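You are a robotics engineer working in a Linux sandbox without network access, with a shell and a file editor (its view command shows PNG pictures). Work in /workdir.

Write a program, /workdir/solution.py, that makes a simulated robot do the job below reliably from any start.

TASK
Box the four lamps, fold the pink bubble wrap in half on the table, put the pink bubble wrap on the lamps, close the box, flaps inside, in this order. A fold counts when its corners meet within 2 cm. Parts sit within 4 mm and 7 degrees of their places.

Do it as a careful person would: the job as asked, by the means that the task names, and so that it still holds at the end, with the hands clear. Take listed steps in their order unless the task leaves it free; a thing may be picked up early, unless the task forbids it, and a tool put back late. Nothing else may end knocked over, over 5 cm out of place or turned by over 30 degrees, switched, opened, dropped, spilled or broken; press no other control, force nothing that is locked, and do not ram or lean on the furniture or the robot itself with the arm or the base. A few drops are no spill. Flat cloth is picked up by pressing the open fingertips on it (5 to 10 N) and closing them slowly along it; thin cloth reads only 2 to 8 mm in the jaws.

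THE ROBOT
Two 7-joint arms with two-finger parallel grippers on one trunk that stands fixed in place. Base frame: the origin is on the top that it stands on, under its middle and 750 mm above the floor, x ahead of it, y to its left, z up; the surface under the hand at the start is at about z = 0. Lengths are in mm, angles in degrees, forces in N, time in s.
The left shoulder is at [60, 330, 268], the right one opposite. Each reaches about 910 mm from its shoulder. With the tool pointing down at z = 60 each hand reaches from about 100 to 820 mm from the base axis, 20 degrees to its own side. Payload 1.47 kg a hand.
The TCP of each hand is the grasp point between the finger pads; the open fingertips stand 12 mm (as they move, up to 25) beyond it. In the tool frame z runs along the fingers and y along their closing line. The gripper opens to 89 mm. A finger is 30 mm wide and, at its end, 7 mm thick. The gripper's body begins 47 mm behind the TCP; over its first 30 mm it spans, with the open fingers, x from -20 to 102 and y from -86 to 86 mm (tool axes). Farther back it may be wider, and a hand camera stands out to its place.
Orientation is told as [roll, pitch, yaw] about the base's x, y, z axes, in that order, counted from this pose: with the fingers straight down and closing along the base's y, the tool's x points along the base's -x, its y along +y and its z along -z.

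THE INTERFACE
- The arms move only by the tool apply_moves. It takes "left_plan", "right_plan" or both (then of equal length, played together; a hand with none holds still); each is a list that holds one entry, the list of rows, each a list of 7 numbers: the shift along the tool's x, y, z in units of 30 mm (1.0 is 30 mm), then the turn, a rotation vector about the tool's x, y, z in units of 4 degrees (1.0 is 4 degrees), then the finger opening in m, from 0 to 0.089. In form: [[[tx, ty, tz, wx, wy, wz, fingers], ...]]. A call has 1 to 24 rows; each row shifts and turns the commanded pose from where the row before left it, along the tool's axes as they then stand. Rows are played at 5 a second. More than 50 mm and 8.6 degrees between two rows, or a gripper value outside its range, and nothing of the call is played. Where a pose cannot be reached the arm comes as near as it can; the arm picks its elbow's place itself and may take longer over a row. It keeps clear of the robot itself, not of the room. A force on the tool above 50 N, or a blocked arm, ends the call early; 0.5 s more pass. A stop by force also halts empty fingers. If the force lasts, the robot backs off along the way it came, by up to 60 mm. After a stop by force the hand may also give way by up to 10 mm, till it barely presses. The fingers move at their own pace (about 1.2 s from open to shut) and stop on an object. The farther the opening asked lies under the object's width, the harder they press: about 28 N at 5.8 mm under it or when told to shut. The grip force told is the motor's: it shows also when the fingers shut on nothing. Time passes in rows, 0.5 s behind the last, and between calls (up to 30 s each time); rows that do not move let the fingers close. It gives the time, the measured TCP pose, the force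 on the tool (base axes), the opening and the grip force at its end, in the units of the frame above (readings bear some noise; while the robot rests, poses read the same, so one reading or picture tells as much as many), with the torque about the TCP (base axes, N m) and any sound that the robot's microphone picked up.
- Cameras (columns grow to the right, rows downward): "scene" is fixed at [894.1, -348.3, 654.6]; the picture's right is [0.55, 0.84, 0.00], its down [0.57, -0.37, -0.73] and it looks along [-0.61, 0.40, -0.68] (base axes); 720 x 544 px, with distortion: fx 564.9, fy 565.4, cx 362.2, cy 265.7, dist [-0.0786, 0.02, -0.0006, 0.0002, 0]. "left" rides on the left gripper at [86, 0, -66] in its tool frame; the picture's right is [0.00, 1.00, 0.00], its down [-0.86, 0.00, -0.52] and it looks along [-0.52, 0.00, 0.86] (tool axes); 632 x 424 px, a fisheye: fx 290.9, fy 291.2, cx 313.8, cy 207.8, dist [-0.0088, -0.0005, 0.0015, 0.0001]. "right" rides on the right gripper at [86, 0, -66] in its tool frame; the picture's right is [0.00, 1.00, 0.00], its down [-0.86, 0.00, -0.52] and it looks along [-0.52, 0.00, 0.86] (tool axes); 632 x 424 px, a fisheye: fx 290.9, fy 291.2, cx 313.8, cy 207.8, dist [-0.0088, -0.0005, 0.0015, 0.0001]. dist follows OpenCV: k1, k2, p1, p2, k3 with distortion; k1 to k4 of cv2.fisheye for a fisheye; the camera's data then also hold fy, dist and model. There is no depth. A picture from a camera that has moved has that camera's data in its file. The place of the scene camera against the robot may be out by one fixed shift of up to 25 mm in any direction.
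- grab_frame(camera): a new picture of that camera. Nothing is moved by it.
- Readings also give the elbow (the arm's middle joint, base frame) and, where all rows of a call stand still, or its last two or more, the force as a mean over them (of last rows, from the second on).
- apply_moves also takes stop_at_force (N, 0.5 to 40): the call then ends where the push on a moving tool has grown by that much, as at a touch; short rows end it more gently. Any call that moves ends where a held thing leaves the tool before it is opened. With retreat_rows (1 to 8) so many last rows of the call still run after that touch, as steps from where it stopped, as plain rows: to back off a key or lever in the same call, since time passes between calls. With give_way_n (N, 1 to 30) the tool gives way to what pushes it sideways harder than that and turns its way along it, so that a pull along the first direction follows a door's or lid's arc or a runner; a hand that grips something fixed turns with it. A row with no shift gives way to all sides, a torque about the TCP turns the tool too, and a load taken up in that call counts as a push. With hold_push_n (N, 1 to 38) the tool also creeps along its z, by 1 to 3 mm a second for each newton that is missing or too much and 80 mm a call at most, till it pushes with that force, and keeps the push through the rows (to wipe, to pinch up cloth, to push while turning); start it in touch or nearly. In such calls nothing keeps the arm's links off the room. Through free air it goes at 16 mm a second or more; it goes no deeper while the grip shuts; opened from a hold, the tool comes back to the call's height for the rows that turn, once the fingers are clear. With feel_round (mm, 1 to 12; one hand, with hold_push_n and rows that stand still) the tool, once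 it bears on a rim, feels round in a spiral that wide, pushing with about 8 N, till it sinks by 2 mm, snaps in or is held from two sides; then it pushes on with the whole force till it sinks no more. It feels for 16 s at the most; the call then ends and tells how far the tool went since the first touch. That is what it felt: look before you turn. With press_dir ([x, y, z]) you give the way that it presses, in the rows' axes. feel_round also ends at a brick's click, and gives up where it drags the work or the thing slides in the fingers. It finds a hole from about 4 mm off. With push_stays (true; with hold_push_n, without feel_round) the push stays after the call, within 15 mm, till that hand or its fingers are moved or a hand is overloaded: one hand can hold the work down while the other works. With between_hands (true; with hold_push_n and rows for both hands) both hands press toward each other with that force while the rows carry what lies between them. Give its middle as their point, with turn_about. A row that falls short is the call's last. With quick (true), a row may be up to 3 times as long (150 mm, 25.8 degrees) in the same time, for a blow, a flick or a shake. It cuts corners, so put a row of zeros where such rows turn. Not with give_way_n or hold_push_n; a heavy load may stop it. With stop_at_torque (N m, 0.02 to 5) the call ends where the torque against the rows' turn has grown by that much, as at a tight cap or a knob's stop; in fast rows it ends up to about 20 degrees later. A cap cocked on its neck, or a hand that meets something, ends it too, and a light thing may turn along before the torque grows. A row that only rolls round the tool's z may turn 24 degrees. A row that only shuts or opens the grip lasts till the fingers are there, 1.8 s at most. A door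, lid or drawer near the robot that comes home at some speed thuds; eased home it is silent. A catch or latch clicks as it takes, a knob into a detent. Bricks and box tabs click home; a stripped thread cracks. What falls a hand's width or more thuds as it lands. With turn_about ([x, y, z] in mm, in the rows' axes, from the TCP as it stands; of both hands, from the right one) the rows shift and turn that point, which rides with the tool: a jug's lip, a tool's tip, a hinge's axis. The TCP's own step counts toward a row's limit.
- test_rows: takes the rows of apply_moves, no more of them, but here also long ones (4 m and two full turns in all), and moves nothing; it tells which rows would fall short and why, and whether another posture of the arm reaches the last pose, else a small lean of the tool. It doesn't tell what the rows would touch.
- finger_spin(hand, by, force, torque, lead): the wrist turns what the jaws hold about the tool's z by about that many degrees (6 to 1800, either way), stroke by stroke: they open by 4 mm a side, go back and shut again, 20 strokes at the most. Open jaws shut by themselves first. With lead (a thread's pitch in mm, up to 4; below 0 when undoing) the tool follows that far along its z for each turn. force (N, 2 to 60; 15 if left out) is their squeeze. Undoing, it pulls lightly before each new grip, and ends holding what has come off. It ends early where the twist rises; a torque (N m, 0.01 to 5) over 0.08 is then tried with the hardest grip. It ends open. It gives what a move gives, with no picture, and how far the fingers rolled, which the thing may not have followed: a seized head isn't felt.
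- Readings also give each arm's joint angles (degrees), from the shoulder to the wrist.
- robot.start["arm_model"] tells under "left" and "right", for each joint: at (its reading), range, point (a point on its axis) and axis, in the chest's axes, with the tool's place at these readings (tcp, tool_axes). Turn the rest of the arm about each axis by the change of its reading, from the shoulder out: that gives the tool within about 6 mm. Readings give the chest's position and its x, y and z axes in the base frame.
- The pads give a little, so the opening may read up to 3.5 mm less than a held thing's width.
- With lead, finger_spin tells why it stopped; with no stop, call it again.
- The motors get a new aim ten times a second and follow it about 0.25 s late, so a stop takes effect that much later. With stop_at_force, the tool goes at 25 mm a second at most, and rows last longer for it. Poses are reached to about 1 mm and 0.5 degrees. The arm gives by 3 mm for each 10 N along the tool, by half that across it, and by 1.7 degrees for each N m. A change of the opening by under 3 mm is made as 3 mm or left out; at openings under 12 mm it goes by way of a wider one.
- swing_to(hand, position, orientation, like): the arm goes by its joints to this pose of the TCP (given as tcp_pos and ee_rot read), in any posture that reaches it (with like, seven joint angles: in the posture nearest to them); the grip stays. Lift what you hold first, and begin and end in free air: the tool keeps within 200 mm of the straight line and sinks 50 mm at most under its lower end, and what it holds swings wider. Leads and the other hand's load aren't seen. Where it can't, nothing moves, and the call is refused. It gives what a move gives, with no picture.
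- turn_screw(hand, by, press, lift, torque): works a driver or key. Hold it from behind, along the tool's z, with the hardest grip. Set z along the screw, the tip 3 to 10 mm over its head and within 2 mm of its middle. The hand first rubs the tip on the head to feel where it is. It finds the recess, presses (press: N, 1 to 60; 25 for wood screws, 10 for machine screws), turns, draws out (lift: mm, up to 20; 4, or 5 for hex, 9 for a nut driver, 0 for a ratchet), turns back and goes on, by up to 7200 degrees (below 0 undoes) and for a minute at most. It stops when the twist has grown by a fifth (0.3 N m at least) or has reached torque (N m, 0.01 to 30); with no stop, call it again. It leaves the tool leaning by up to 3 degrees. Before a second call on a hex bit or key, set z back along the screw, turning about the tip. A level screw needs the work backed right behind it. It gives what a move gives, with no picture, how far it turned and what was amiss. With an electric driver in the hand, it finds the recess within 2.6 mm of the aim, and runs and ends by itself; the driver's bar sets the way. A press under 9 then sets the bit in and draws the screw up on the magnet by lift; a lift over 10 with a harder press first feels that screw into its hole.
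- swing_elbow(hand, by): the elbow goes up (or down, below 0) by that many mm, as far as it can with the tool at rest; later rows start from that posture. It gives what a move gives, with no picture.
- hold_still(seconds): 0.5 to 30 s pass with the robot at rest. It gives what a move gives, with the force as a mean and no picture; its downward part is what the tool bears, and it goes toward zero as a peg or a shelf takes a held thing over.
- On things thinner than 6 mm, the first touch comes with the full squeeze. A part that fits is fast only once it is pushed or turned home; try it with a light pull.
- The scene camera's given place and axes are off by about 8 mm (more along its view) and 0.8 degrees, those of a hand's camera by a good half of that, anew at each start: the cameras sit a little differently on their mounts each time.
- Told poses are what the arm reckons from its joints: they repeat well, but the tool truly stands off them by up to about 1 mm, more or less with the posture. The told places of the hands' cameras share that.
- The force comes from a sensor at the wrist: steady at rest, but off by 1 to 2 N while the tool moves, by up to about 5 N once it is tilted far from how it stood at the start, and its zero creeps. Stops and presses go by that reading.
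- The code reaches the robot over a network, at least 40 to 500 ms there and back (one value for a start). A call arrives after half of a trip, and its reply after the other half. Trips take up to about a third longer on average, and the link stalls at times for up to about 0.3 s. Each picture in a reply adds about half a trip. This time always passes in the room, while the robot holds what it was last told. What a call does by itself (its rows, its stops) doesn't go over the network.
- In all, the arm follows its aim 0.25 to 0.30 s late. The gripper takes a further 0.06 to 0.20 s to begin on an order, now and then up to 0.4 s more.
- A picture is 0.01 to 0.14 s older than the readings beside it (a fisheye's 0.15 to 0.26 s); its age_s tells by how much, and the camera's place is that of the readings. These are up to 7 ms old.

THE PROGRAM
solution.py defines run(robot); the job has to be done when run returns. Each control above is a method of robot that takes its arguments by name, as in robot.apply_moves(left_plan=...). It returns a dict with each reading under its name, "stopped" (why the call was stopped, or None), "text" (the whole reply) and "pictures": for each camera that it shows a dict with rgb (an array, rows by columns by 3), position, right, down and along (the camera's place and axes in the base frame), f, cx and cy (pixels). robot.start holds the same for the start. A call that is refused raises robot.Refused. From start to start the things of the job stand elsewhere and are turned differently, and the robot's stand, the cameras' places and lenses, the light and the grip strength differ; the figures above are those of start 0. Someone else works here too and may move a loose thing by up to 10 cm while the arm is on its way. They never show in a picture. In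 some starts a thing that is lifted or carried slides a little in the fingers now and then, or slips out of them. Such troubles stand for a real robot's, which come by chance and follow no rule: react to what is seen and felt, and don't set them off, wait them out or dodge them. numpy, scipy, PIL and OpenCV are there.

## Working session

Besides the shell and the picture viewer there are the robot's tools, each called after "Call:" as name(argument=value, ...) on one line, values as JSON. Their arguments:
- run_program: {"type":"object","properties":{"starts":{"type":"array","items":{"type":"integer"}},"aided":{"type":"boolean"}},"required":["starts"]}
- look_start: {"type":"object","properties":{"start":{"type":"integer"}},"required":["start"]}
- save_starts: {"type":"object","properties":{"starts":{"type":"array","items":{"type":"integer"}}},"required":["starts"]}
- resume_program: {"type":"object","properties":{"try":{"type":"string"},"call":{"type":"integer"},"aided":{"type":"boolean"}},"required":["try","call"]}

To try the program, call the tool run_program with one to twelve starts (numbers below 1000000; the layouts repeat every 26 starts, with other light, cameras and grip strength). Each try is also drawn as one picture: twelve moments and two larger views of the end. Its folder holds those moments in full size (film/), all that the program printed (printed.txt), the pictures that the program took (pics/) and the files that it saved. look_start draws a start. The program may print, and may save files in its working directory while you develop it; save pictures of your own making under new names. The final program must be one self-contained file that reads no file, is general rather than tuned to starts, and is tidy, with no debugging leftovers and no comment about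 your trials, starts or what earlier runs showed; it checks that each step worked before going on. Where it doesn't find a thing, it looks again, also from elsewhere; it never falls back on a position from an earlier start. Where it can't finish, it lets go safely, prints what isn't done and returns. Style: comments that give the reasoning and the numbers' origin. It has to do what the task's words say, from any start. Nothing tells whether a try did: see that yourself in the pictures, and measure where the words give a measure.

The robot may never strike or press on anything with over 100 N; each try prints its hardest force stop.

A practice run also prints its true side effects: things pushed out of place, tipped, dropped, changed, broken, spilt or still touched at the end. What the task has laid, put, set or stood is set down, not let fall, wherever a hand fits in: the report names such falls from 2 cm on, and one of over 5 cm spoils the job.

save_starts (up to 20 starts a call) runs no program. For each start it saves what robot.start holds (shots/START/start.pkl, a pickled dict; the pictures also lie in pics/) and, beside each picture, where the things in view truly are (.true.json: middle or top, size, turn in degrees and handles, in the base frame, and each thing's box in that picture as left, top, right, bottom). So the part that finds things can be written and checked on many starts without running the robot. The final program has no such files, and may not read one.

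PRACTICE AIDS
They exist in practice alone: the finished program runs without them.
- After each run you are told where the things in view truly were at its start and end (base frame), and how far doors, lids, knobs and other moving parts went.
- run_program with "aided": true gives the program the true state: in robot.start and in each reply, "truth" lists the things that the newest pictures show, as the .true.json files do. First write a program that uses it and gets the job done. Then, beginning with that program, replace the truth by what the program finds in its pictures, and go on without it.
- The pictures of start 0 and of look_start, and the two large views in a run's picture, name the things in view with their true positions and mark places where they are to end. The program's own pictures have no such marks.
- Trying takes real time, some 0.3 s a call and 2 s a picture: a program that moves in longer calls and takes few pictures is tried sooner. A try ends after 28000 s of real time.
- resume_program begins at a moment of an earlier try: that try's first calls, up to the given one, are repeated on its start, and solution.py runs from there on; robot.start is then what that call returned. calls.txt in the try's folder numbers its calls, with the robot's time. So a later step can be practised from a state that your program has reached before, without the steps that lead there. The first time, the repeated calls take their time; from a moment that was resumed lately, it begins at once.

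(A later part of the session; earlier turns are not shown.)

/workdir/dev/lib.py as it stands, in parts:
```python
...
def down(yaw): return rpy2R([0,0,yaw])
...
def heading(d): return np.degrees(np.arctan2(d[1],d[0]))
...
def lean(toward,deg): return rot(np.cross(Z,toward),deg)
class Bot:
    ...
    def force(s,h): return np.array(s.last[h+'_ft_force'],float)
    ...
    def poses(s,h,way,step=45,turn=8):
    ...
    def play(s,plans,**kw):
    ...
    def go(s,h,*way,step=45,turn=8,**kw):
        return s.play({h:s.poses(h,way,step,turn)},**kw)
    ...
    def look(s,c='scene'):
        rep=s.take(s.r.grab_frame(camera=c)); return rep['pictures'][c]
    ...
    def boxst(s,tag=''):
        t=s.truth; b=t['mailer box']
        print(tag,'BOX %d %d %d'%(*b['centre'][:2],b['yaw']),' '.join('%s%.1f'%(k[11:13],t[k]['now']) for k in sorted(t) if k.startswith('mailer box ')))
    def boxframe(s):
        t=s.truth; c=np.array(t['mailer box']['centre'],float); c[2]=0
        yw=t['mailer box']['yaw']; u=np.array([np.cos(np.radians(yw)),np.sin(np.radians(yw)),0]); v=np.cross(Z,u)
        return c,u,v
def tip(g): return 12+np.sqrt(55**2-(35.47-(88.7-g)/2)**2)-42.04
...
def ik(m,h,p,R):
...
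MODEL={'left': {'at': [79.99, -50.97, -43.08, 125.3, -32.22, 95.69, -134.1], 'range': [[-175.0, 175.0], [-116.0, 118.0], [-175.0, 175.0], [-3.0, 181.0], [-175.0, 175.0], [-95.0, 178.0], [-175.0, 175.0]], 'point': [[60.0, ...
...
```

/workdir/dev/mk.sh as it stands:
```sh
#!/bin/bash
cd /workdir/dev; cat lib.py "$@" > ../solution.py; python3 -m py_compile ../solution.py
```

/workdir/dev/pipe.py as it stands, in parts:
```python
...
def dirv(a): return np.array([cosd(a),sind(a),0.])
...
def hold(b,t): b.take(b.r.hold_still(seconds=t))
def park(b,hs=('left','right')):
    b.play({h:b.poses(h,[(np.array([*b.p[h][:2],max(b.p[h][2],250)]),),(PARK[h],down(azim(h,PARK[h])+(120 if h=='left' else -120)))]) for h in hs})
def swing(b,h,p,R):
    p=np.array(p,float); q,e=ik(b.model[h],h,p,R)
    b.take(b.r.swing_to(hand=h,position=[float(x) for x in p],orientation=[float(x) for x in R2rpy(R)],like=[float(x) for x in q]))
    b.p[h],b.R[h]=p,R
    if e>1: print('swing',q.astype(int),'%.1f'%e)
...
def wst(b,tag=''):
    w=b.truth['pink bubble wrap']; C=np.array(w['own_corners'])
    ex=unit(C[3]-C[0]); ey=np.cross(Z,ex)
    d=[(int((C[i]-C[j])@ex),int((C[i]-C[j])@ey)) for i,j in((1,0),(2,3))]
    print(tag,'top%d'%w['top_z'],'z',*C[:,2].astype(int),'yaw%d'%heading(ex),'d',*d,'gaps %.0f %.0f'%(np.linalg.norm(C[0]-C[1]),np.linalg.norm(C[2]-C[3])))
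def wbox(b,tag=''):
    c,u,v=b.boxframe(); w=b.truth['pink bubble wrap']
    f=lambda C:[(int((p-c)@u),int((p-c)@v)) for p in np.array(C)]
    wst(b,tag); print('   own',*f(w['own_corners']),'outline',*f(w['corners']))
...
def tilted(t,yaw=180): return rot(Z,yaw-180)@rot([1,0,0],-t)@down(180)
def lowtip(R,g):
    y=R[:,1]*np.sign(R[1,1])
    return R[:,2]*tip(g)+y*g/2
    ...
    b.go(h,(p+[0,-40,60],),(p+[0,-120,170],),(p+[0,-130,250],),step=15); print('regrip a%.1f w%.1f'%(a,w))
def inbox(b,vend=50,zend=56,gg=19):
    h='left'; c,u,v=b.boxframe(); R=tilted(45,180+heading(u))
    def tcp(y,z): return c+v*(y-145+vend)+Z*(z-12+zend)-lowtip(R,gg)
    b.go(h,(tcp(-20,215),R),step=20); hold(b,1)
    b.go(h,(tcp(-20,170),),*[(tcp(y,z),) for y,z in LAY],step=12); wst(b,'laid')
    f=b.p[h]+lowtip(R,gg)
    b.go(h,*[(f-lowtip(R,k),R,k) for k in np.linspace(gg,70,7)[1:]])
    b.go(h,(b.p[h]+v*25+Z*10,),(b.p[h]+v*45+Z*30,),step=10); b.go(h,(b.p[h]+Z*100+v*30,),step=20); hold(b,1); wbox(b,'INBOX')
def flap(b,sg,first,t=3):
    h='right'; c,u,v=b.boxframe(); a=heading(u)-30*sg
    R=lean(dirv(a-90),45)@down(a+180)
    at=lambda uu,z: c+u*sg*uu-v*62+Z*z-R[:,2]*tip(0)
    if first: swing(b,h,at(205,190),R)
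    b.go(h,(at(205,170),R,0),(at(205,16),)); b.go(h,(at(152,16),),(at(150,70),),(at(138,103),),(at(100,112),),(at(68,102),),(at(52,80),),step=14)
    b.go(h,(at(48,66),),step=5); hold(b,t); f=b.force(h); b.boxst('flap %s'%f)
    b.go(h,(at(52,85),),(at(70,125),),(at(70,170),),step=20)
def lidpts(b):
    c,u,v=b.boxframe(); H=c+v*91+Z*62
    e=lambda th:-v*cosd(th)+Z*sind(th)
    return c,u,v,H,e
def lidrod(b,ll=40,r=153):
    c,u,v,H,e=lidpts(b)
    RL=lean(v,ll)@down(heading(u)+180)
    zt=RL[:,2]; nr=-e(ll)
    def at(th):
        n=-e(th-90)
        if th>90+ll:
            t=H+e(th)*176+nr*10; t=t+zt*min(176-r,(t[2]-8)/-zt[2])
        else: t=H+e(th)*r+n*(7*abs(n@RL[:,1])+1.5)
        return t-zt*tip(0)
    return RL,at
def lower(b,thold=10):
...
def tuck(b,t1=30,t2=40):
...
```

Call:
run_program(starts=[4,12,18,20], aided=true)

```text
start 4: the program ran to its end; ended at 373 s after 105 calls; force stops 0; side effects: none; picture: runs/038_start4/film.png
truly, at the start (base frame, mm): mailer box middle [282.0, -86.0, 30.0], turned -22.0 degrees; long wrapped lamp middle [284.0, 358.0, 21.0], turned -83.0 degrees; short wrapped lamp middle [318.0, 277.0, 21.0], turned -91.0 degrees; long wrapped lamp middle [310.0, 210.0, 21.0], turned -88.0 degrees; long wrapped lamp middle [323.0, 114.0, 21.0], turned -65.0 degrees; pink bubble wrap middle [540.0, 215.0, 2.0], its own corners [[458.0, 370.0, 2.0], [458.0, 60.0, 3.0], [623.0, 60.0, 2.0], [623.0, 370.0, 2.0]], 100% lying open; table top [350.0, 150.0, 0.0], turned -90.0 degrees; lamps top [282.0, -86.0, 45.0], turned -22.0 degrees; mailer box lid middle [349.0, 81.0, 60.0], turned to 180.9 degrees (shut 0.0, open 180.0); mailer box right flap middle [407.0, -133.0, 76.0], turned to 152.1 degrees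 (shut 0.0, open 180.0); mailer box tuck flap middle [383.0, 168.0, 74.0], turned to 68.0 degrees (shut 90.0, open 0.0); marker pen middle [460.0, 570.0, 9.0], turned -70.0 degrees; white weighing tray middle [295.0, 458.0, 13.0], turned -90.0 degrees; green pass sticker middle [350.0, 558.0, 1.0], turned -70.0 degrees; packing card middle [580.0, 620.0, 1.0], turned -2.0 degrees; green pass sticker middle [300.0, 555.0, 1.0], turned -80.0 degrees
truly, at the end (base frame, mm): mailer box middle [406.0, 67.0, 30.0], turned 0.0 degrees; long wrapped lamp middle [333.0, 68.0, 24.0], turned 1.0 degrees; short wrapped lamp middle [386.0, 61.0, 24.0], turned -4.0 degrees; long wrapped lamp middle [434.0, 68.0, 24.0], turned -1.0 degrees; long wrapped lamp middle [477.0, 66.0, 24.0], turned 2.0 degrees; pink bubble wrap middle [398.0, -193.0, 3.0], its own corners [[322.0, -57.0, 2.0], [306.0, -324.0, 3.0], [471.0, -332.0, 2.0], [487.0, -57.0, 2.0]], 92% lying open; table top [350.0, 150.0, 0.0], turned -90.0 degrees; lamps top [406.0, 67.0, 45.0], turned 0.0 degrees; mailer box tuck flap middle [405.0, -20.0, 46.0], turned to 87.1 degrees (shut 90.0, open 0.0); mailer box lid middle [406.0, 69.0, 62.0], turned to 0.0 degrees (shut 0.0, open 180.0); mailer box right flap middle [538.0, 69.0, 76.0], turned to 152.1 degrees (shut 0.0, open 180.0); mailer box left flap middle [270.0, 69.0, 68.0], turned to 165.1 degrees (shut 0.0, open 180.0); blue bin middle [399.0, -429.0, 65.0], turned -95.0 degrees; large bubble wrap sheet middle [411.0, -431.0, 24.0], its own corners [[284.0, -321.0, 43.0], [256.0, -512.0, 36.0], [550.0, -539.0, 38.0], [558.0, -347.0, 40.0]], 89% lying open
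truly, parts that move: mailer box lid turns from 0 (shut) to 180 (open) degrees: 180.9 at the start, -0 to 185.2 on the way, 0 at the end; mailer box right flap turns from 0 (shut) to 180 (open) degrees: 152.1 at the start, 149.4 to 152.5 on the way, 152.1 at the end; mailer box tuck flap turns from 90 (shut) to 0 (open) degrees: 68 at the start, 0.6 to 87.1 on the way, 87.1 at the end; mailer box left flap turns from 0 (shut) to 180 (open) degrees: 180.1 at the start, 163.8 to 180.6 on the way, 165.1 at the end; parcel scale tare button slides from 0 (shut) to 2 (open) mm: -0 at the start, -0 to -0 on the way, -0 at the end
dragged BOX 499 -116 -90 le180.2 li181.3 ri152.2 tu68.0
lamp158 right w48.7 z3; lamp170 left w48.1 z5; spread z39 w76; lamp171 right w35.7 z4; spread z55 w37; lamp134 left w39.9 z21; 
 box [ 499. -112.] -90 [('170', -72, 1, 24, 2, 0), ('134', -20, -6, 24, -4, 0), ('171', 28, 1, 24, -1, 0), ('158', 72, 0, 24, 2, 0)]
TABLE w7.1 top44 z 2 7 7 2 yaw0 d (5, 0) (4, 18) gaps 8 20
dragged BOX 402 30 0 le180.5 li183.2 ri152.4 tu67.9
regrip a4.7 w18.1
laid top29 z 2 3 2 2 yaw1 d (7, -261) (6, -264) gaps 261 264
INBOX top11 z 2 3 2 2 yaw0 d (-13, -269) (-13, -274) gaps 269 274
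   own (-80, -93) (-95, -362) (70, -368) (85, -94) outline (85, -94) (-80, -93) (-95, -362) (70, -368)
flap [ 0.9 -0.1 -1. ] BOX 446 53 5 le163.8 li184.1 ri152.5 tu67.9
flap [-0.3 -1.1 -1.6] BOX 406 67 0 le163.9 li184.3 ri150.9 tu67.9
FLAPS top11 z 2 3 2 2 yaw0 d (-16, -267) (-16, -275) gaps 267 275
   own (-84, -124) (-100, -391) (65, -399) (81, -124) outline (81, -124) (-84, -124) (-100, -391) (65, -399)
ready BOX 406 67 0 le163.9 li185.2 ri150.9 tu80.9
 top11 z 2 3 2 2 yaw0 d (-16, -267) (-16, -275) gaps 267 275
held [ 0.3 -0.8 -1.5] BOX 406 67 0 le163.9 li185.2 ri150.9 tu80.9
 top11 z 2 3 2 2 yaw0 d (-16, -267) (-16, -275) gaps 267 275
lid35 BOX 405 65 0 le163.9 li35.9 ri151.0 tu83.2
lid11 [ 0.2 -0.7  0. ] BOX 405 65 0 le164.0 li12.2 ri151.0 tu83.2
flat [ 0.5 -1.   1. ] BOX 406 65 0 le164.0 li0.1 ri151.1 tu0.6
bent BOX 406 65 0 le164.5 li12.3 ri151.5 tu19.4
  HEARD thud, thud, thud 310.2
in [ 0.  -0.3  1.4] BOX 406 66 0 le164.5 li-0.0 ri151.6 tu87.1
free BOX 406 67 0 le165.1 li0.0 ri152.1 tu87.1
later BOX 406 67 0 le165.1 li0.0 ri152.1 tu87.1
END top11 z 2 3 2 2 yaw0 d (-16, -267) (-16, -275) gaps 267 275
   own (-84, -124) (-100, -391) (65, -399) (81, -124) outline (81, -124) (-84, -124) (-100, -391) (65, -399)

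start 12: the program ran to its end; ended at 347 s after 102 calls; force stops 0; side effects: none; picture: runs/038_start12/film.png
truly, at the start (base frame, mm): mailer box middle [466.0, -271.0, 30.0], turned 76.0 degrees; long wrapped lamp middle [325.0, 148.0, 21.0], turned -92.0 degrees; short wrapped lamp middle [341.0, 75.0, 21.0], turned -95.0 degrees; long wrapped lamp middle [318.0, 11.0, 21.0], turned -89.0 degrees; long wrapped lamp middle [225.0, -91.0, 21.0], turned -67.0 degrees; pink bubble wrap middle [540.0, 15.0, 2.0], its own corners [[458.0, 170.0, 2.0], [457.0, -140.0, 3.0], [622.0, -140.0, 2.0], [623.0, 170.0, 2.0]], 100% lying open; table top [350.0, -50.0, 0.0], turned -90.0 degrees; lamps top [466.0, -271.0, 45.0], turned 76.0 degrees; mailer box right flap middle [497.0, -142.0, 76.0], turned to 152.1 degrees (shut 0.0, open 180.0); mailer box lid middle [292.0, -226.0, 60.0], turned to 180.9 degrees (shut 0.0, open 180.0); white weighing tray middle [295.0, 258.0, 13.0], turned -90.0 degrees; mailer box left flap middle [430.0, -403.0, 58.0], turned to 180.1 degrees (shut 0.0, open 180.0); mailer box tuck flap middle [201.0, -204.0, 74.0], turned to 68.0 degrees (shut 90.0, open 0.0); marker pen middle [460.0, 370.0, 9.0], turned -70.0 degrees; green pass sticker middle [350.0, 358.0, 1.0], turned -70.0 degrees; green pass sticker middle [300.0, 355.0, 1.0], turned -80.0 degrees
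truly, at the end (base frame, mm): mailer box middle [405.0, -134.0, 30.0], turned -1.0 degrees; long wrapped lamp middle [332.0, -133.0, 24.0], turned 1.0 degrees; short wrapped lamp middle [385.0, -136.0, 24.0], turned -3.0 degrees; long wrapped lamp middle [432.0, -133.0, 24.0], turned -2.0 degrees; long wrapped lamp middle [476.0, -137.0, 24.0], turned 1.0 degrees; pink bubble wrap middle [403.0, -124.0, 50.0], its own corners [[327.0, -193.0, 45.0], [319.0, -198.0, 49.0], [483.0, -184.0, 48.0], [492.0, -194.0, 43.0]], 50% lying open; table top [350.0, -50.0, 0.0], turned -90.0 degrees; lamps top [405.0, -134.0, 45.0], turned -1.0 degrees; mailer box tuck flap middle [403.0, -220.0, 48.0], turned to 87.9 degrees (shut 90.0, open 0.0); mailer box lid middle [405.0, -132.0, 63.0], turned to 0.8 degrees (shut 0.0, open 180.0); mailer box right flap middle [537.0, -134.0, 77.0], turned to 150.7 degrees (shut 0.0, open 180.0); mailer box left flap middle [269.0, -129.0, 69.0], turned to 164.0 degrees (shut 0.0, open 180.0); blue bin middle [399.0, -632.0, 65.0], turned -96.0 degrees; small bubble wrap sheet middle [407.0, -632.0, 10.0], its own corners [[272.0, -531.0, 10.0], [254.0, -702.0, 10.0], [542.0, -733.0, 10.0], [560.0, -562.0, 10.0]], 100% lying open; large bubble wrap sheet middle [411.0, -634.0, 24.0], its own corners [[285.0, -523.0, 43.0], [255.0, -714.0, 37.0], [549.0, -744.0, 39.0], [559.0, -552.0, 39.0]], 89% lying open; small bubble wrap sheet middle [417.0, -634.0, 15.0], its own corners [[281.0, -535.0, 15.0], [265.0, -706.0, 15.0], [553.0, -734.0, 14.0], [570.0, -562.0, 15.0]], 100% lying open
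truly, parts that move: mailer box right flap turns from 0 (shut) to 180 (open) degrees: 152.1 at the start, 149.5 to 152.6 on the way, 150.7 at the end; mailer box lid turns from 0 (shut) to 180 (open) degrees: 180.9 at the start, -0 to 184.9 on the way, 0.8 at the end; mailer box left flap turns from 0 (shut) to 180 (open) degrees: 180.1 at the start, 162.6 to 186 on the way, 164 at the end; mailer box tuck flap turns from 90 (shut) to 0 (open) degrees: 68 at the start, 15.8 to 87.9 on the way, 87.9 at the end; parcel scale tare button slides from 0 (shut) to 2 (open) mm: -0 at the start, -0 to -0 on the way, -0 at the end
dragged BOX 501 -312 -90 le180.3 li181.5 ri152.2 tu68.0
lamp158 right w48.8 z4; lamp170 right w48.0 z4; spread z38 w75; lamp171 right w35.6 z4; spread z56 w37; lamp134 right w40.0 z20; 
 box [ 500. -310.] -90 [('170', -73, 0, 24, 2, 0), ('134', -20, -2, 24, -3, 0), ('171', 27, 2, 24, -1, 0), ('158', 71, -1, 24, 2, 0)]
TABLE w7.2 top45 z 2 2 6 2 yaw-3 d (-5, -13) (-5, -2) gaps 14 7
dragged BOX 400 -170 0 le180.5 li182.6 ri152.5 tu67.9
regrip a-1.7 w18.4
laid top79 z 44 47 48 43 yaw1 d (-6, -15) (-7, 0) gaps 17 9
INBOX top85 z 44 48 50 44 yaw1 d (-4, 0) (-5, 17) gaps 6 19
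   own (-76, -61) (-80, -62) (83, -39) (89, -56) outline (89, -56) (81, 74) (-92, 60) (-80, -62)
flap [ 0.  -0.1 -0.3] BOX 443 -147 5 le162.6 li183.9 ri152.6 tu67.9
flap [0.  0.  0.3] BOX 403 -134 -1 le162.7 li184.0 ri149.5 tu67.9
FLAPS top86 z 44 49 50 44 yaw1 d (-5, 4) (-6, 22) gaps 9 24
   own (-75, -61) (-82, -57) (81, -33) (88, -55) outline (88, -55) (76, 78) (-93, 62) (-82, -57)
ready BOX 403 -134 -1 le162.7 li184.9 ri149.5 tu81.3
 top86 z 44 49 50 44 yaw1 d (-5, 4) (-6, 22) gaps 9 24
held [-0.3  0.  -0.3] BOX 403 -134 -1 le162.7 li184.9 ri149.5 tu81.3
 top86 z 44 49 50 44 yaw1 d (-5, 4) (-6, 22) gaps 9 24
lid35 BOX 403 -135 -1 le162.7 li35.6 ri149.6 tu86.0
lid11 [ 0.2 -0.2  0.1] BOX 403 -135 -1 le162.8 li12.2 ri149.6 tu86.0
flat [ 0.2 -0.1  0.4] BOX 404 -137 -1 le162.8 li0.7 ri149.7 tu15.8
bent BOX 404 -137 -1 le163.3 li12.3 ri150.1 tu22.2
  HEARD thud, thud, thud 284.4
in [ 0.4 -0.1  1.5] BOX 405 -134 -1 le163.3 li-0.0 ri150.2 tu87.1
free BOX 405 -134 -1 le164.0 li0.8 ri150.7 tu87.9
later BOX 405 -134 -1 le164.0 li0.8 ri150.7 tu87.9
END top59 z 45 49 48 43 yaw0 d (-8, -5) (-9, 9) gaps 10 14
   own (-76, -60) (-84, -65) (78, -48) (88, -58) outline (88, -58) (78, 78) (-92, 67) (-84, -65)

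start 18: the program ran to its end; ended at 355 s after 101 calls; force stops 0; side effects: none; picture: runs/038_start18/film.png
truly, at the start (base frame, mm): mailer box middle [350.0, -240.0, 30.0], turned -18.0 degrees; long wrapped lamp middle [232.0, 257.0, 21.0], turned -89.0 degrees; short wrapped lamp middle [328.0, 180.0, 21.0], turned -90.0 degrees; long wrapped lamp middle [282.0, 110.0, 21.0], turned -90.0 degrees; long wrapped lamp middle [251.0, 5.0, 21.0], turned -87.0 degrees; pink bubble wrap middle [540.0, 115.0, 2.0], its own corners [[458.0, 270.0, 2.0], [458.0, -40.0, 3.0], [622.0, -40.0, 2.0], [623.0, 270.0, 2.0]], 100% lying open; table top [350.0, 50.0, 0.0], turned -90.0 degrees; lamps top [350.0, -240.0, 45.0], turned -18.0 degrees; mailer box lid middle [405.0, -69.0, 60.0], turned to 180.9 degrees (shut 0.0, open 180.0); mailer box tuck flap middle [433.0, 20.0, 74.0], turned to 68.0 degrees (shut 90.0, open 0.0); mailer box right flap middle [477.0, -278.0, 76.0], turned to 152.1 degrees (shut 0.0, open 180.0); mailer box left flap middle [220.0, -196.0, 58.0], turned to 180.1 degrees (shut 0.0, open 180.0); white weighing tray middle [295.0, 358.0, 13.0], turned -90.0 degrees; marker pen middle [460.0, 470.0, 9.0], turned -70.0 degrees; green pass sticker middle [350.0, 458.0, 1.0], turned -70.0 degrees; green pass sticker middle [300.0, 455.0, 1.0], turned -80.0 degrees
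truly, at the end (base frame, mm): mailer box middle [403.0, -34.0, 30.0], turned -1.0 degrees; long wrapped lamp middle [332.0, -31.0, 24.0], turned 1.0 degrees; short wrapped lamp middle [386.0, -36.0, 24.0], turned -2.0 degrees; long wrapped lamp middle [431.0, -34.0, 24.0], turned -2.0 degrees; long wrapped lamp middle [475.0, -35.0, 24.0], turned 2.0 degrees; pink bubble wrap middle [401.0, -37.0, 49.0], its own corners [[316.0, -97.0, 45.0], [308.0, -99.0, 50.0], [472.0, -107.0, 46.0], [478.0, -119.0, 32.0]], 51% lying open; table top [350.0, 50.0, 0.0], turned -90.0 degrees; lamps top [403.0, -34.0, 45.0], turned -1.0 degrees; mailer box tuck flap middle [402.0, -120.0, 46.0], turned to 87.1 degrees (shut 90.0, open 0.0); mailer box lid middle [404.0, -32.0, 62.0], turned to 0.0 degrees (shut 0.0, open 180.0); mailer box right flap middle [536.0, -33.0, 76.0], turned to 151.8 degrees (shut 0.0, open 180.0); mailer box left flap middle [267.0, -29.0, 66.0], turned to 167.9 degrees (shut 0.0, open 180.0); blue bin middle [399.0, -532.0, 65.0], turned -96.0 degrees; small bubble wrap sheet middle [407.0, -532.0, 10.0], its own corners [[272.0, -431.0, 10.0], [254.0, -602.0, 10.0], [542.0, -633.0, 10.0], [560.0, -462.0, 10.0]], 100% lying open; large bubble wrap sheet middle [411.0, -534.0, 24.0], its own corners [[285.0, -423.0, 43.0], [255.0, -614.0, 37.0], [549.0, -644.0, 39.0], [559.0, -452.0, 39.0]], 89% lying open; small bubble wrap sheet middle [417.0, -534.0, 15.0], its own corners [[281.0, -435.0, 15.0], [265.0, -606.0, 15.0], [553.0, -634.0, 14.0], [570.0, -462.0, 15.0]], 100% lying open
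truly, parts that move: mailer box lid turns from 0 (shut) to 180 (open) degrees: 180.9 at the start, -0 to 185.7 on the way, 0 at the end; mailer box tuck flap turns from 90 (shut) to 0 (open) degrees: 68 at the start, 9.7 to 87.1 on the way, 87.1 at the end; mailer box right flap turns from 0 (shut) to 180 (open) degrees: 152.1 at the start, 149.7 to 152.5 on the way, 151.8 at the end; mailer box left flap turns from 0 (shut) to 180 (open) degrees: 180.1 at the start, 166.4 to 180.5 on the way, 167.9 at the end; parcel scale tare button slides from 0 (shut) to 2 (open) mm: -0 at the start, -0 to -0 on the way, -0 at the end
dragged BOX 499 -215 -90 le180.2 li181.3 ri152.2 tu68.0
lamp158 right w48.8 z3; lamp170 right w47.9 z3; spread z38 w76; lamp171 right w35.6 z5; spread z56 w37; lamp134 right w39.9 z21; 
 box [ 499. -213.] -90 [('170', -73, 2, 24, 2, 0), ('134', -18, -2, 24, -1, 0), ('171', 27, 0, 24, -2, 0), ('158', 71, 0, 24, 2, 0)]
TABLE w7.3 top45 z 2 3 7 2 yaw-1 d (-5, -10) (-5, -2) gaps 12 8
dragged BOX 401 -70 0 le180.5 li184.1 ri152.4 tu67.9
regrip a1.3 w17.2
laid top77 z 44 55 48 42 yaw-6 d (-7, -8) (-8, 2) gaps 16 10
INBOX top87 z 44 50 49 40 yaw-6 d (-8, 5) (-8, 19) gaps 12 23
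   own (-85, -67) (-93, -60) (71, -64) (77, -84) outline (85, 48) (-85, 59) (-93, -60) (77, -84)
flap [-0.2  0.2  0.3] BOX 444 -47 5 le166.4 li184.7 ri152.5 tu67.9
flap [0.1 0.  0.6] BOX 403 -33 -1 le166.5 li185.0 ri150.6 tu67.9
FLAPS top87 z 44 51 49 40 yaw-7 d (-9, 6) (-9, 21) gaps 13 25
   own (-85, -66) (-93, -58) (71, -62) (77, -85) outline (85, 49) (-85, 60) (-93, -58) (77, -85)
ready BOX 403 -33 -1 le166.5 li185.6 ri150.7 tu76.4
 top87 z 44 51 49 40 yaw-7 d (-9, 6) (-9, 21) gaps 13 25
held [-0.2  0.   0.2] BOX 403 -33 -1 le166.5 li185.7 ri150.7 tu77.2
 top87 z 44 51 49 40 yaw-7 d (-9, 6) (-9, 21) gaps 13 25
lid35 BOX 403 -36 -1 le166.6 li35.8 ri150.7 tu83.5
lid11 [-0.1  0.3  0. ] BOX 403 -36 -1 le166.7 li12.1 ri150.8 tu83.5
flat [-0.1  0.5  0.2] BOX 403 -36 -1 le166.7 li0.4 ri150.8 tu9.7
bent BOX 403 -36 -1 le167.2 li12.1 ri151.3 tu20.7
  HEARD thud, thud, thud 291.9
in [-0.5  1.   1.6] BOX 404 -34 -1 le167.2 li-0.0 ri151.3 tu87.1
free BOX 403 -34 -1 le167.9 li0.0 ri151.8 tu87.1
later BOX 403 -34 -1 le167.9 li0.0 ri151.8 tu87.1
END top58 z 45 50 46 32 yaw-7 d (-8, -3) (-8, 11) gaps 10 19
   own (-85, -64) (-93, -66) (70, -71) (76, -83) outline (88, 52) (-85, 65) (-93, -66) (76, -83)

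start 20: the program crashed; ended at 121 s after 43 calls; force stops 0; side effects: none; picture: runs/038_start20/film.png
truly, at the start (base frame, mm): mailer box middle [243.0, -55.0, 30.0], turned -100.0 degrees; long wrapped lamp middle [299.0, 357.0, 21.0], turned -93.0 degrees; short wrapped lamp middle [244.0, 281.0, 21.0], turned -97.0 degrees; long wrapped lamp middle [304.0, 208.0, 21.0], turned -91.0 degrees; long wrapped lamp middle [299.0, 113.0, 21.0], turned -85.0 degrees; pink bubble wrap middle [490.0, 215.0, 2.0], its own corners [[408.0, 370.0, 2.0], [408.0, 60.0, 3.0], [573.0, 60.0, 2.0], [573.0, 370.0, 2.0]], 100% lying open; table top [300.0, 150.0, 0.0], turned -90.0 degrees; lamps top [243.0, -55.0, 45.0], turned -100.0 degrees; mailer box left flap middle [269.0, 80.0, 58.0], turned to 180.1 degrees (shut 0.0, open 180.0); mailer box lid middle [421.0, -85.0, 60.0], turned to 180.9 degrees (shut 0.0, open 180.0); mailer box tuck flap middle [513.0, -101.0, 74.0], turned to 68.0 degrees (shut 90.0, open 0.0); marker pen middle [410.0, 570.0, 9.0], turned -70.0 degrees; green pass sticker middle [300.0, 558.0, 1.0], turned -70.0 degrees; white weighing tray middle [245.0, 458.0, 13.0], turned -90.0 degrees; green pass sticker middle [250.0, 555.0, 1.0], turned -80.0 degrees; sticker sheet middle [250.0, 555.0, 0.0], turned -86.0 degrees
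truly, at the end (base frame, mm): mailer box middle [499.0, -114.0, 30.0], turned -90.0 degrees; long wrapped lamp middle [500.0, -42.0, 24.0], turned -88.0 degrees; short wrapped lamp middle [498.0, -94.0, 24.0], turned -93.0 degrees; long wrapped lamp middle [500.0, -141.0, 24.0], turned -92.0 degrees; long wrapped lamp middle [498.0, -186.0, 24.0], turned -87.0 degrees; pink bubble wrap middle [490.0, 215.0, 2.0], its own corners [[408.0, 370.0, 2.0], [408.0, 60.0, 3.0], [573.0, 60.0, 2.0], [573.0, 370.0, 2.0]], 100% lying open; table top [300.0, 150.0, 0.0], turned -90.0 degrees; lamps top [499.0, -114.0, 45.0], turned -90.0 degrees; mailer box left flap middle [502.0, 23.0, 58.0], turned to 180.4 degrees (shut 0.0, open 180.0); mailer box right flap middle [502.0, -247.0, 76.0], turned to 152.3 degrees (shut 0.0, open 180.0); mailer box lid middle [679.0, -115.0, 59.0], turned to 181.8 degrees (shut 0.0, open 180.0); blue bin middle [349.0, -432.0, 65.0], turned -96.0 degrees; mailer box tuck flap middle [773.0, -114.0, 70.0], turned to 68.0 degrees (shut 90.0, open 0.0); large bubble wrap sheet middle [361.0, -434.0, 24.0], its own corners [[235.0, -323.0, 43.0], [206.0, -514.0, 37.0], [499.0, -544.0, 39.0], [509.0, -352.0, 39.0]], 89% lying open; small bubble wrap sheet middle [367.0, -434.0, 15.0], its own corners [[231.0, -335.0, 15.0], [215.0, -506.0, 15.0], [503.0, -534.0, 14.0], [520.0, -362.0, 15.0]], 100% lying open; small bubble wrap sheet middle [357.0, -432.0, 10.0], its own corners [[222.0, -331.0, 10.0], [204.0, -502.0, 10.0], [492.0, -533.0, 10.0], [510.0, -362.0, 10.0]], 100% lying open
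truly, parts that move: mailer box left flap turns from 0 (shut) to 180 (open) degrees: 180.1 at the start, 180.1 to 180.4 on the way, 180.4 at the end; mailer box lid turns from 0 (shut) to 180 (open) degrees: 180.9 at the start, 180.9 to 181.8 on the way, 181.8 at the end; mailer box tuck flap turns from 90 (shut) to 0 (open) degrees: 68 at the start, 68 to 68 on the way, 68 at the end; mailer box right flap turns from 0 (shut) to 180 (open) degrees: 152.1 at the start, 152.1 to 152.3 on the way, 152.3 at the end; parcel scale tare button slides from 0 (shut) to 2 (open) mm: -0 at the start, -0 to -0 on the way, -0 at the end
dragged BOX 500 -115 -90 le180.2 li181.2 ri152.1 tu68.0
lamp158 right w48.4 z3; lamp170 left w48.0 z4; spread z39 w76; lamp171 right w35.6 z4; spread z58 w37; lamp134 left w39.6 z22; 
 box [ 499. -114.] -90 [('170', -72, 1, 24, 2, 0), ('134', -20, -1, 24, -3, 0), ('171', 27, 1, 24, -2, 0), ('158', 72, -1, 24, 3, 0)]
SHORT left t=120.5 pos [501.7 -93.8 134.9] err [ 171.7 -573.8 -165.1] rot [-0.1, 0.1, -179.6] F [0.2 0.7 0.4] w 46.8 gf 0.0 q [175 -74 -89  82 -75  92  79]
Traceback (most recent call last):
  File "solution.py", line 290, in run
    lamps(b); park(b)
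              ~~~~^^^
  File "solution.py", line 139, in park
    b.play({h:b.poses(h,[(np.array([*b.p[h][:2],max(b.p[h][2],250)]),),(PARK[h],down(azim(h,PARK[h])+(120 if h=='left' else -120)))]) for h in hs})
    ~~~~~~^^^^^^^^^^^^^^^^^^^^^^^^^^^^^^^^^^^^^^^^^^^^^^^^^^^^^^^^^^^^^^^^^^^^^^^^^^^^^^^^^^^^^^^^^^^^^^^^^^^^^^^^^^^^^^^^^^^^^^^^^^^^^^^^^^^^^^^^^
  File "solution.py", line 75, in play
    if e>30 and not rep['stopped'] and 'hold_push_n' not in kw: s.st(h,'SHORT'); raise RuntimeError('short')
                                                                                 ^^^^^^^^^^^^^^^^^^^^^^^^^^^
RuntimeError: short
```

```bash
cd /workdir/dev; cat lib.py pipe.py > /tmp/t.py; cat >> /tmp/t.py <<'EOF'
for X in (400,):
  for y0 in (-50,150):
    for sg,hd in ((-1,-90),(-1,-75),(-1,-60),(1,-90)):
        R=lean(dirv(hd),55)@down(hd); out=[]
        for uu,z in ((205,17),(150,17),(100,112),(48,70)):
            p=np.array([X+sg*uu,y0-120-56,z])-R[:,2]*25
            q,e=ik(MODEL['right'],'right',p,R); out.append((q.astype(int).tolist(),int(e)))
        print(X,y0,sg,hd,out[0],out[3])
EOF
python3 /tmp/t.py; sed -n 55,72p ../runs/038_start12/calls.txt | tr '\n' ';'; cd ..; python3 dev/mont.py 038_start12 -3 0 scene 3 600 150,200,600,500
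```

```text
400 -50 -1 -90 ([-31, -5, 0, 177, 54, 58, -172], 0) ([-17, 0, 0, 154, 59, 65, -153], 0)
400 -50 -1 -75 ([-22, 0, 0, 170, 47, 60, -171], 0) ([-14, 7, 0, 144, 48, 71, -155], 0)
400 -50 -1 -60 ([-14, 5, 0, 163, 40, 63, -171], 0) ([-10, 14, 0, 135, 39, 77, -156], 0)
400 -50 1 -90 ([-9, 42, 0, 100, 60, 67, -140], 0) ([-13, 14, 0, 136, 60, 65, -148], 0)
400 150 -1 -90 ([45, 0, 0, 172, 130, 49, -172], 0) ([25, 2, 0, 152, 95, 48, -149], 0)
400 150 -1 -75 ([37, 3, 0, 166, 104, 51, -167], 0) ([20, 9, 0, 144, 77, 56, -147], 0)
400 150 -1 -60 ([33, 8, 0, 158, 84, 55, -164], 0) ([19, 15, 0, 133, 62, 65, -147], 0)
400 150 1 -90 ([12, 43, 0, 100, 76, 55, -135], 0) ([18, 15, 0, 135, 86, 51, -143], 0)
55 150.2 s apply_moves;56 152.4 s apply_moves;57 154.5 s apply_moves;58 156.1 s apply_moves;59 159.0 s apply_moves;60 163.8 s apply_moves;61 168.2 s apply_moves;62 169.8 s hold_still;63 175.2 s apply_moves;64 177.0 s apply_moves;65 178.9 s apply_moves;66 180.7 s apply_moves;67 182.3 s hold_still;68 182.4 s grab_frame;69 185.9 s apply_moves;70 187.8 s swing_to;71 189.7 s apply_moves;72 194.1 s apply_moves;/workdir/runs/038_start12 3
```

View /workdir/dev/a.png

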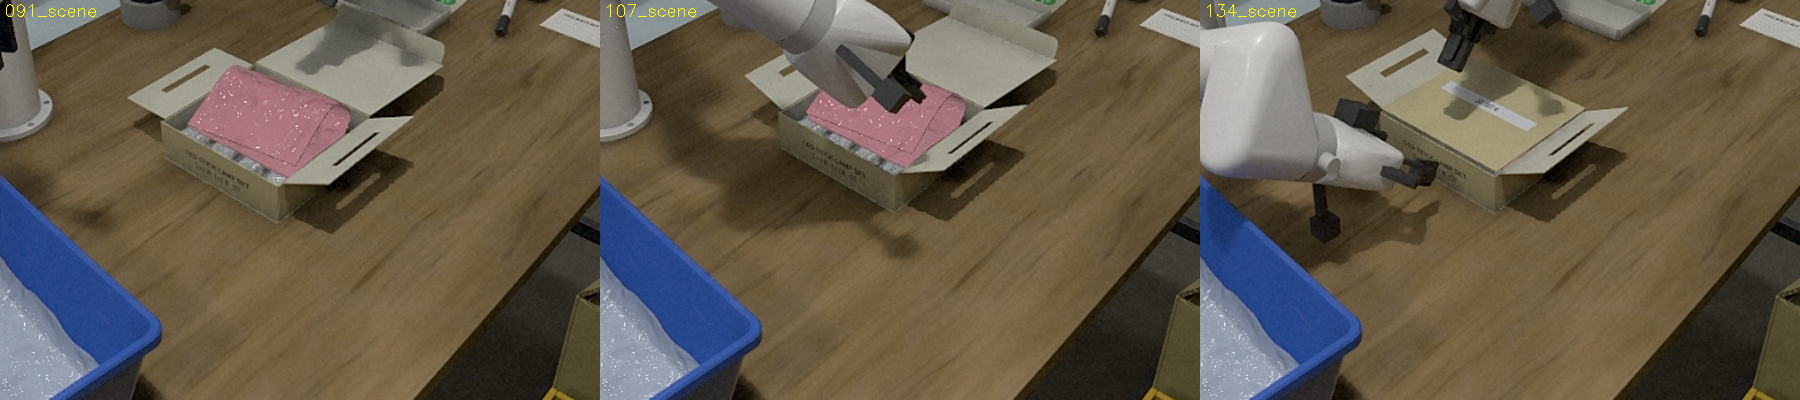

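```bash
cd /workdir/dev; python3 - <<'EOF'
s=open('pipe.py').read()
a=s.index('def inbox('); e=s.index('def lidpts(')
s=s[:a]+'''def inbox(b,vend=50,zend=56,gg=19):
    h='left'; c,u,v=b.boxframe(); R=tilted(45,180+heading(u))
    def tcp(y,z): return c+v*y+Z*z-lowtip(R,gg)
    b.go(h,(tcp(-40,255),R),step=20); hold(b,1); wbox(b,'hang')
    b.go(h,(tcp(-40,205),),(tcp(-35,175),),(tcp(-5,125),),(tcp(25,85),),(tcp(vend,zend),),step=12); wst(b,'laid')
    f=b.p[h]+lowtip(R,gg)
    b.go(h,*[(f-lowtip(R,k),R,k) for k in np.linspace(gg,70,7)[1:]])
    b.go(h,(b.p[h]+v*25+Z*10,),(b.p[h]+v*45+Z*30,),step=10); b.go(h,(b.p[h]+Z*100+v*30,),step=20); hold(b,1); wbox(b,'INBOX')
def flap(b,sg,first,t=3):
    h='right'; c,u,v=b.boxframe()
    R=lean(-v,40)@down(heading(v))
    at=lambda uu,vv,z: c+u*sg*uu+v*vv+Z*z-R[:,2]*tip(0)
    if first: swing(b,h,at(150,-125,190),R)
    b.go(h,(at(150,-125,170),R,0),(at(150,-125,22),))
    b.go(h,*[(at(*w),) for w in ((150,-72,22),(148,-72,50),(140,-70,78),(122,-66,98),(100,-60,108),(72,-58,102),(55,-58,85))],step=14)
    b.go(h,(at(50,-58,71),),step=5); hold(b,t); f=b.force(h); b.boxst('flap %s'%f)
    b.go(h,(at(55,-58,90),),(at(70,-60,130),),(at(70,-90,170),),step=20)
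'''+s[e:]
open('pipe.py','w').write(s)
EOF
cat > e22.py <<'EOF'
def run(robot):
    b=Bot(robot); b.look()
    inbox(b); b.look(); park(b,['left'])
    flap(b,-1,True); flap(b,1,False); b.look(); wbox(b,'FLAPS')
    lower(b); tuck(b); b.look()
EOF
./mk.sh pipe.py e22.py
```

```text
(no output)
```

Call:
resume_program(try="runs/038_start12", call=60, aided=true)

```text
start 12: the program ran to its end; ended at 343 s after 43 calls; force stops 0; side effects: none; picture: runs/039_start12/film.png
truly, at the start (base frame, mm): mailer box middle [466.0, -271.0, 30.0], turned 76.0 degrees; long wrapped lamp middle [325.0, 148.0, 21.0], turned -92.0 degrees; short wrapped lamp middle [341.0, 75.0, 21.0], turned -95.0 degrees; long wrapped lamp middle [318.0, 11.0, 21.0], turned -89.0 degrees; long wrapped lamp middle [225.0, -91.0, 21.0], turned -67.0 degrees; pink bubble wrap middle [540.0, 15.0, 2.0], its own corners [[458.0, 170.0, 2.0], [457.0, -140.0, 3.0], [622.0, -140.0, 2.0], [623.0, 170.0, 2.0]], 100% lying open; table top [350.0, -50.0, 0.0], turned -90.0 degrees; lamps top [466.0, -271.0, 45.0], turned 76.0 degrees; mailer box right flap middle [497.0, -142.0, 76.0], turned to 152.1 degrees (shut 0.0, open 180.0); mailer box lid middle [292.0, -226.0, 60.0], turned to 180.9 degrees (shut 0.0, open 180.0); white weighing tray middle [295.0, 258.0, 13.0], turned -90.0 degrees; mailer box left flap middle [430.0, -403.0, 58.0], turned to 180.1 degrees (shut 0.0, open 180.0); mailer box tuck flap middle [201.0, -204.0, 74.0], turned to 68.0 degrees (shut 90.0, open 0.0); marker pen middle [460.0, 370.0, 9.0], turned -70.0 degrees; green pass sticker middle [350.0, 358.0, 1.0], turned -70.0 degrees; green pass sticker middle [300.0, 355.0, 1.0], turned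 -80.0 degrees
truly, at the end (base frame, mm): mailer box middle [402.0, -167.0, 30.0], turned -1.0 degrees; long wrapped lamp middle [329.0, -166.0, 24.0], turned 1.0 degrees; short wrapped lamp middle [382.0, -169.0, 24.0], turned -3.0 degrees; long wrapped lamp middle [429.0, -166.0, 24.0], turned -2.0 degrees; long wrapped lamp middle [473.0, -169.0, 24.0], turned 1.0 degrees; pink bubble wrap middle [406.0, -153.0, 49.0], its own corners [[326.0, -220.0, 45.0], [327.0, -228.0, 49.0], [490.0, -207.0, 49.0], [491.0, -228.0, 42.0]], 49% lying open; table top [350.0, -50.0, 0.0], turned -90.0 degrees; lamps top [402.0, -167.0, 45.0], turned -1.0 degrees; mailer box tuck flap middle [400.0, -252.0, 104.0], turned to 76.2 degrees (shut 90.0, open 0.0); mailer box lid middle [402.0, -161.0, 90.0], turned to 18.6 degrees (shut 0.0, open 180.0); mailer box left flap middle [339.0, -164.0, 60.0], turned to 2.0 degrees (shut 0.0, open 180.0); mailer box right flap middle [465.0, -166.0, 60.0], turned to 2.0 degrees (shut 0.0, open 180.0); blue bin middle [399.0, -632.0, 65.0], turned -96.0 degrees; small bubble wrap sheet middle [407.0, -632.0, 10.0], its own corners [[272.0, -531.0, 10.0], [254.0, -702.0, 10.0], [542.0, -733.0, 10.0], [560.0, -562.0, 10.0]], 100% lying open; large bubble wrap sheet middle [411.0, -634.0, 24.0], its own corners [[285.0, -523.0, 43.0], [255.0, -714.0, 37.0], [549.0, -744.0, 39.0], [559.0, -552.0, 39.0]], 89% lying open; small bubble wrap sheet middle [417.0, -634.0, 15.0], its own corners [[281.0, -535.0, 15.0], [265.0, -706.0, 15.0], [553.0, -734.0, 14.0], [570.0, -562.0, 15.0]], 100% lying open
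truly, parts that move: mailer box right flap turns from 0 (shut) to 180 (open) degrees: 152.1 at the start, 0.3 to 152.6 on the way, 2 at the end; mailer box lid turns from 0 (shut) to 180 (open) degrees: 180.9 at the start, -0 to 184.8 on the way, 18.6 at the end; mailer box left flap turns from 0 (shut) to 180 (open) degrees: 180.1 at the start, -0 to 180.6 on the way, 2 at the end; mailer box tuck flap turns from 90 (shut) to 0 (open) degrees: 68 at the start, 67.9 to 90 on the way, 76.2 at the end; parcel scale tare button slides from 0 (shut) to 2 (open) mm: -0 at the start, -0 to -0 on the way, -0 at the end
hang top284 z 152 159 171 145 yaw2 d (-6, -31) (-1, -29) gaps 33 40
   own (-76, -62) (-81, -94) (83, -85) (82, -55) outline (83, -85) (84, -14) (-79, -20) (-81, -94)
laid top85 z 43 45 47 43 yaw2 d (-6, -16) (-8, -2) gaps 18 9
INBOX top86 z 43 47 49 44 yaw1 d (-7, -4) (-7, 9) gaps 9 13
   own (-72, -61) (-79, -66) (85, -48) (93, -57) outline (93, -57) (86, 70) (-87, 58) (-79, -66)
flap [-0.1  0.   0. ] BOX 400 -167 -1 le3.0 li183.2 ri152.6 tu67.9
flap [0.2 0.  0.5] BOX 400 -167 -1 le36.7 li183.5 ri2.9 tu67.9
FLAPS top73 z 44 48 48 42 yaw-1 d (0, -4) (-2, 18) gaps 6 20
   own (-73, -57) (-73, -61) (89, -38) (92, -57) outline (92, -57) (84, 80) (-86, 69) (-73, -61)
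ready BOX 400 -167 -1 le36.8 li184.4 ri34.8 tu83.8
 top73 z 44 48 48 42 yaw-1 d (0, -4) (-2, 18) gaps 6 20
  HEARD thud, thud 223.3
held [0.1 0.2 2.1] BOX 400 -167 -1 le-0.0 li184.8 ri0.3 tu83.9
 top56 z 44 48 49 43 yaw-1 d (0, -5) (-2, 17) gaps 7 19
lid35 BOX 400 -168 -1 le-0.0 li35.7 ri0.4 tu86.1
lid11 [ 0.5 -0.1  0. ] BOX 400 -168 -1 le1.6 li12.1 ri1.6 tu86.1
flat [ 0.5 -0.1  2.6] BOX 401 -169 -1 le1.5 li9.3 ri1.5 tu84.0
bent BOX 401 -169 -1 le1.6 li11.4 ri1.6 tu81.2
  HEARD thud, thud 280.3
in [-0.4  0.3  2.9] BOX 401 -167 -1 le1.0 li-0.0 ri1.0 tu87.1
free BOX 402 -167 -1 le2.0 li18.6 ri2.0 tu76.2
later BOX 402 -167 -1 le2.0 li18.6 ri2.0 tu76.2
END top58 z 45 49 49 42 yaw-2 d (1, -7) (-2, 20) gaps 9 22
   own (-75, -54) (-73, -62) (88, -38) (90, -59) outline (90, -59) (87, 82) (-88, 70) (-73, -62)
```

```bash
cd /workdir/dev; python3 - <<'EOF'
s=open('pipe.py').read()
a=s.index('def lidrod(')
s=s[:a]+'''def lidrod(b,ll=40):
    c,u,v,H,e=lidpts(b)
    RL=lean(v,ll)@down(heading(v)); zt=RL[:,2]; xt=RL[:,0]
    def at(th):
        n=-e(th-90)
        if th>90+ll: t=H+e(th)*176+zt*16-xt*16.5
        elif th>ll: t=H+e(th)*160+n*1.5-xt*15
        else: t=H+e(th)*np.interp(th,[12,ll],[150,130])+n*1.5+xt*15
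        return t-zt*tip(0)
    return RL,at
def lower(b,thold=10):
    c,u,v,H,e=lidpts(b)
    RR=lean(-v,45)@down(heading(v))
    low=lambda R,g: (R[:,2]*tip(g)+R[:,0]*15*np.sign(-R[2,0]))
    g=80; q=c-v*72-low(RR,g); RL,at=lidrod(b); zt=RL[:,2]
    p=at(188.5)
    swing(b,'left',p+v*40+Z*170,RL)
    b.play({'right':b.poses('right',[(q+Z*130,RR,g),(q+Z*115,None,g)]),'left':b.poses('left',[(p+v*25+Z*60,None,0,4),(p+v*25,None,0,3),(p,None,0,2)])}); b.boxst('ready'); wst(b)
    b.go('right',(q+Z*68,),step=12); b.go('right',(q+Z*58,),step=3); hold(b,thold); b.boxst('held %s'%b.force('right')); wst(b)
    b.go('left',*[(at(t),) for t in np.linspace(188.5,35,22)[1:]],step=25); b.boxst('lid35')
    b.go('right',(b.p['right']+Z*6,),(b.p['right']+Z*8-v*60,),step=15)
    RL,at=lidrod(b)
    b.go('left',*[(at(t),) for t in (28,20,14,12.2)]); b.boxst('lid12 %s'%b.force('left'))
def tuck(b,t1=30,t2=40):
    c,u,v,H,e=lidpts(b); RR=lean(-v,55)@down(heading(v)); g=80
    lead=RR[:,2]*tip(g)+RR[:,0]*15*np.sign(RR[2,0])
    Q=lambda vv,z: c+v*vv+Z*z-lead
    RL,at=lidrod(b)
    b.go('right',(Q(-135,106),RR))
    b.go('left',(at(4),),step=6)
    b.go('left',(at(-2),),step=2,stop_at_force=2); b.boxst('flat %s'%b.force('left')); hold(b,t1)
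    b.go('left',(at(12.2),),step=12); b.boxst('bent')
    R=[(Q(a,z),RR,g) for a,z in ((-110,106),(-104,103),(-102,95),(-99,88),(-94,81),(-89,76),(-84,73),(-84,73),(-84,73),(-84,73),(-105,73),(-125,73),(-125,73))]
    L=[(at(a),RL,0) for a in (12.2,)*7+(10.3,7.7,6.2,3.9,1.7,0)]
    b.play({'right':R,'left':L}); b.boxst('in %s'%b.force('left')); p=b.p['left'].copy()
    for t in (t2/2,t2/2): hold(b,t)
    b.go('left',(p+Z*28,),step=1.5); b.go('left',(p+Z*90,)); b.boxst('free')
    hold(b,15); b.boxst('later')
    if 'pink bubble wrap' in b.truth: wbox(b,'END')
'''
open('pipe.py','w').write(s)
EOF
cat > e22.py <<'EOF'
def run(robot):
    b=Bot(robot); b.look()
    flap(b,1,True); wst(b); flap(b,-1,False); wbox(b,'FLAPS')
    lower(b); tuck(b); b.look()
EOF
./mk.sh pipe.py e22.py; sed -n 60,74p ../runs/039_start12/calls.txt | tr '\n' ';'
```

```text
60 163.8 s apply_moves;61 163.9 s grab_frame;62 167.6 s apply_moves;63 169.2 s hold_still;64 174.2 s apply_moves;65 176.0 s apply_moves;66 177.9 s apply_moves;67 179.8 s apply_moves;68 181.4 s hold_still;69 181.5 s grab_frame;70 185.2 s apply_moves;71 187.5 s swing_to;72 189.2 s apply_moves;73 193.9 s apply_moves;74 195.2 s apply_moves;
```

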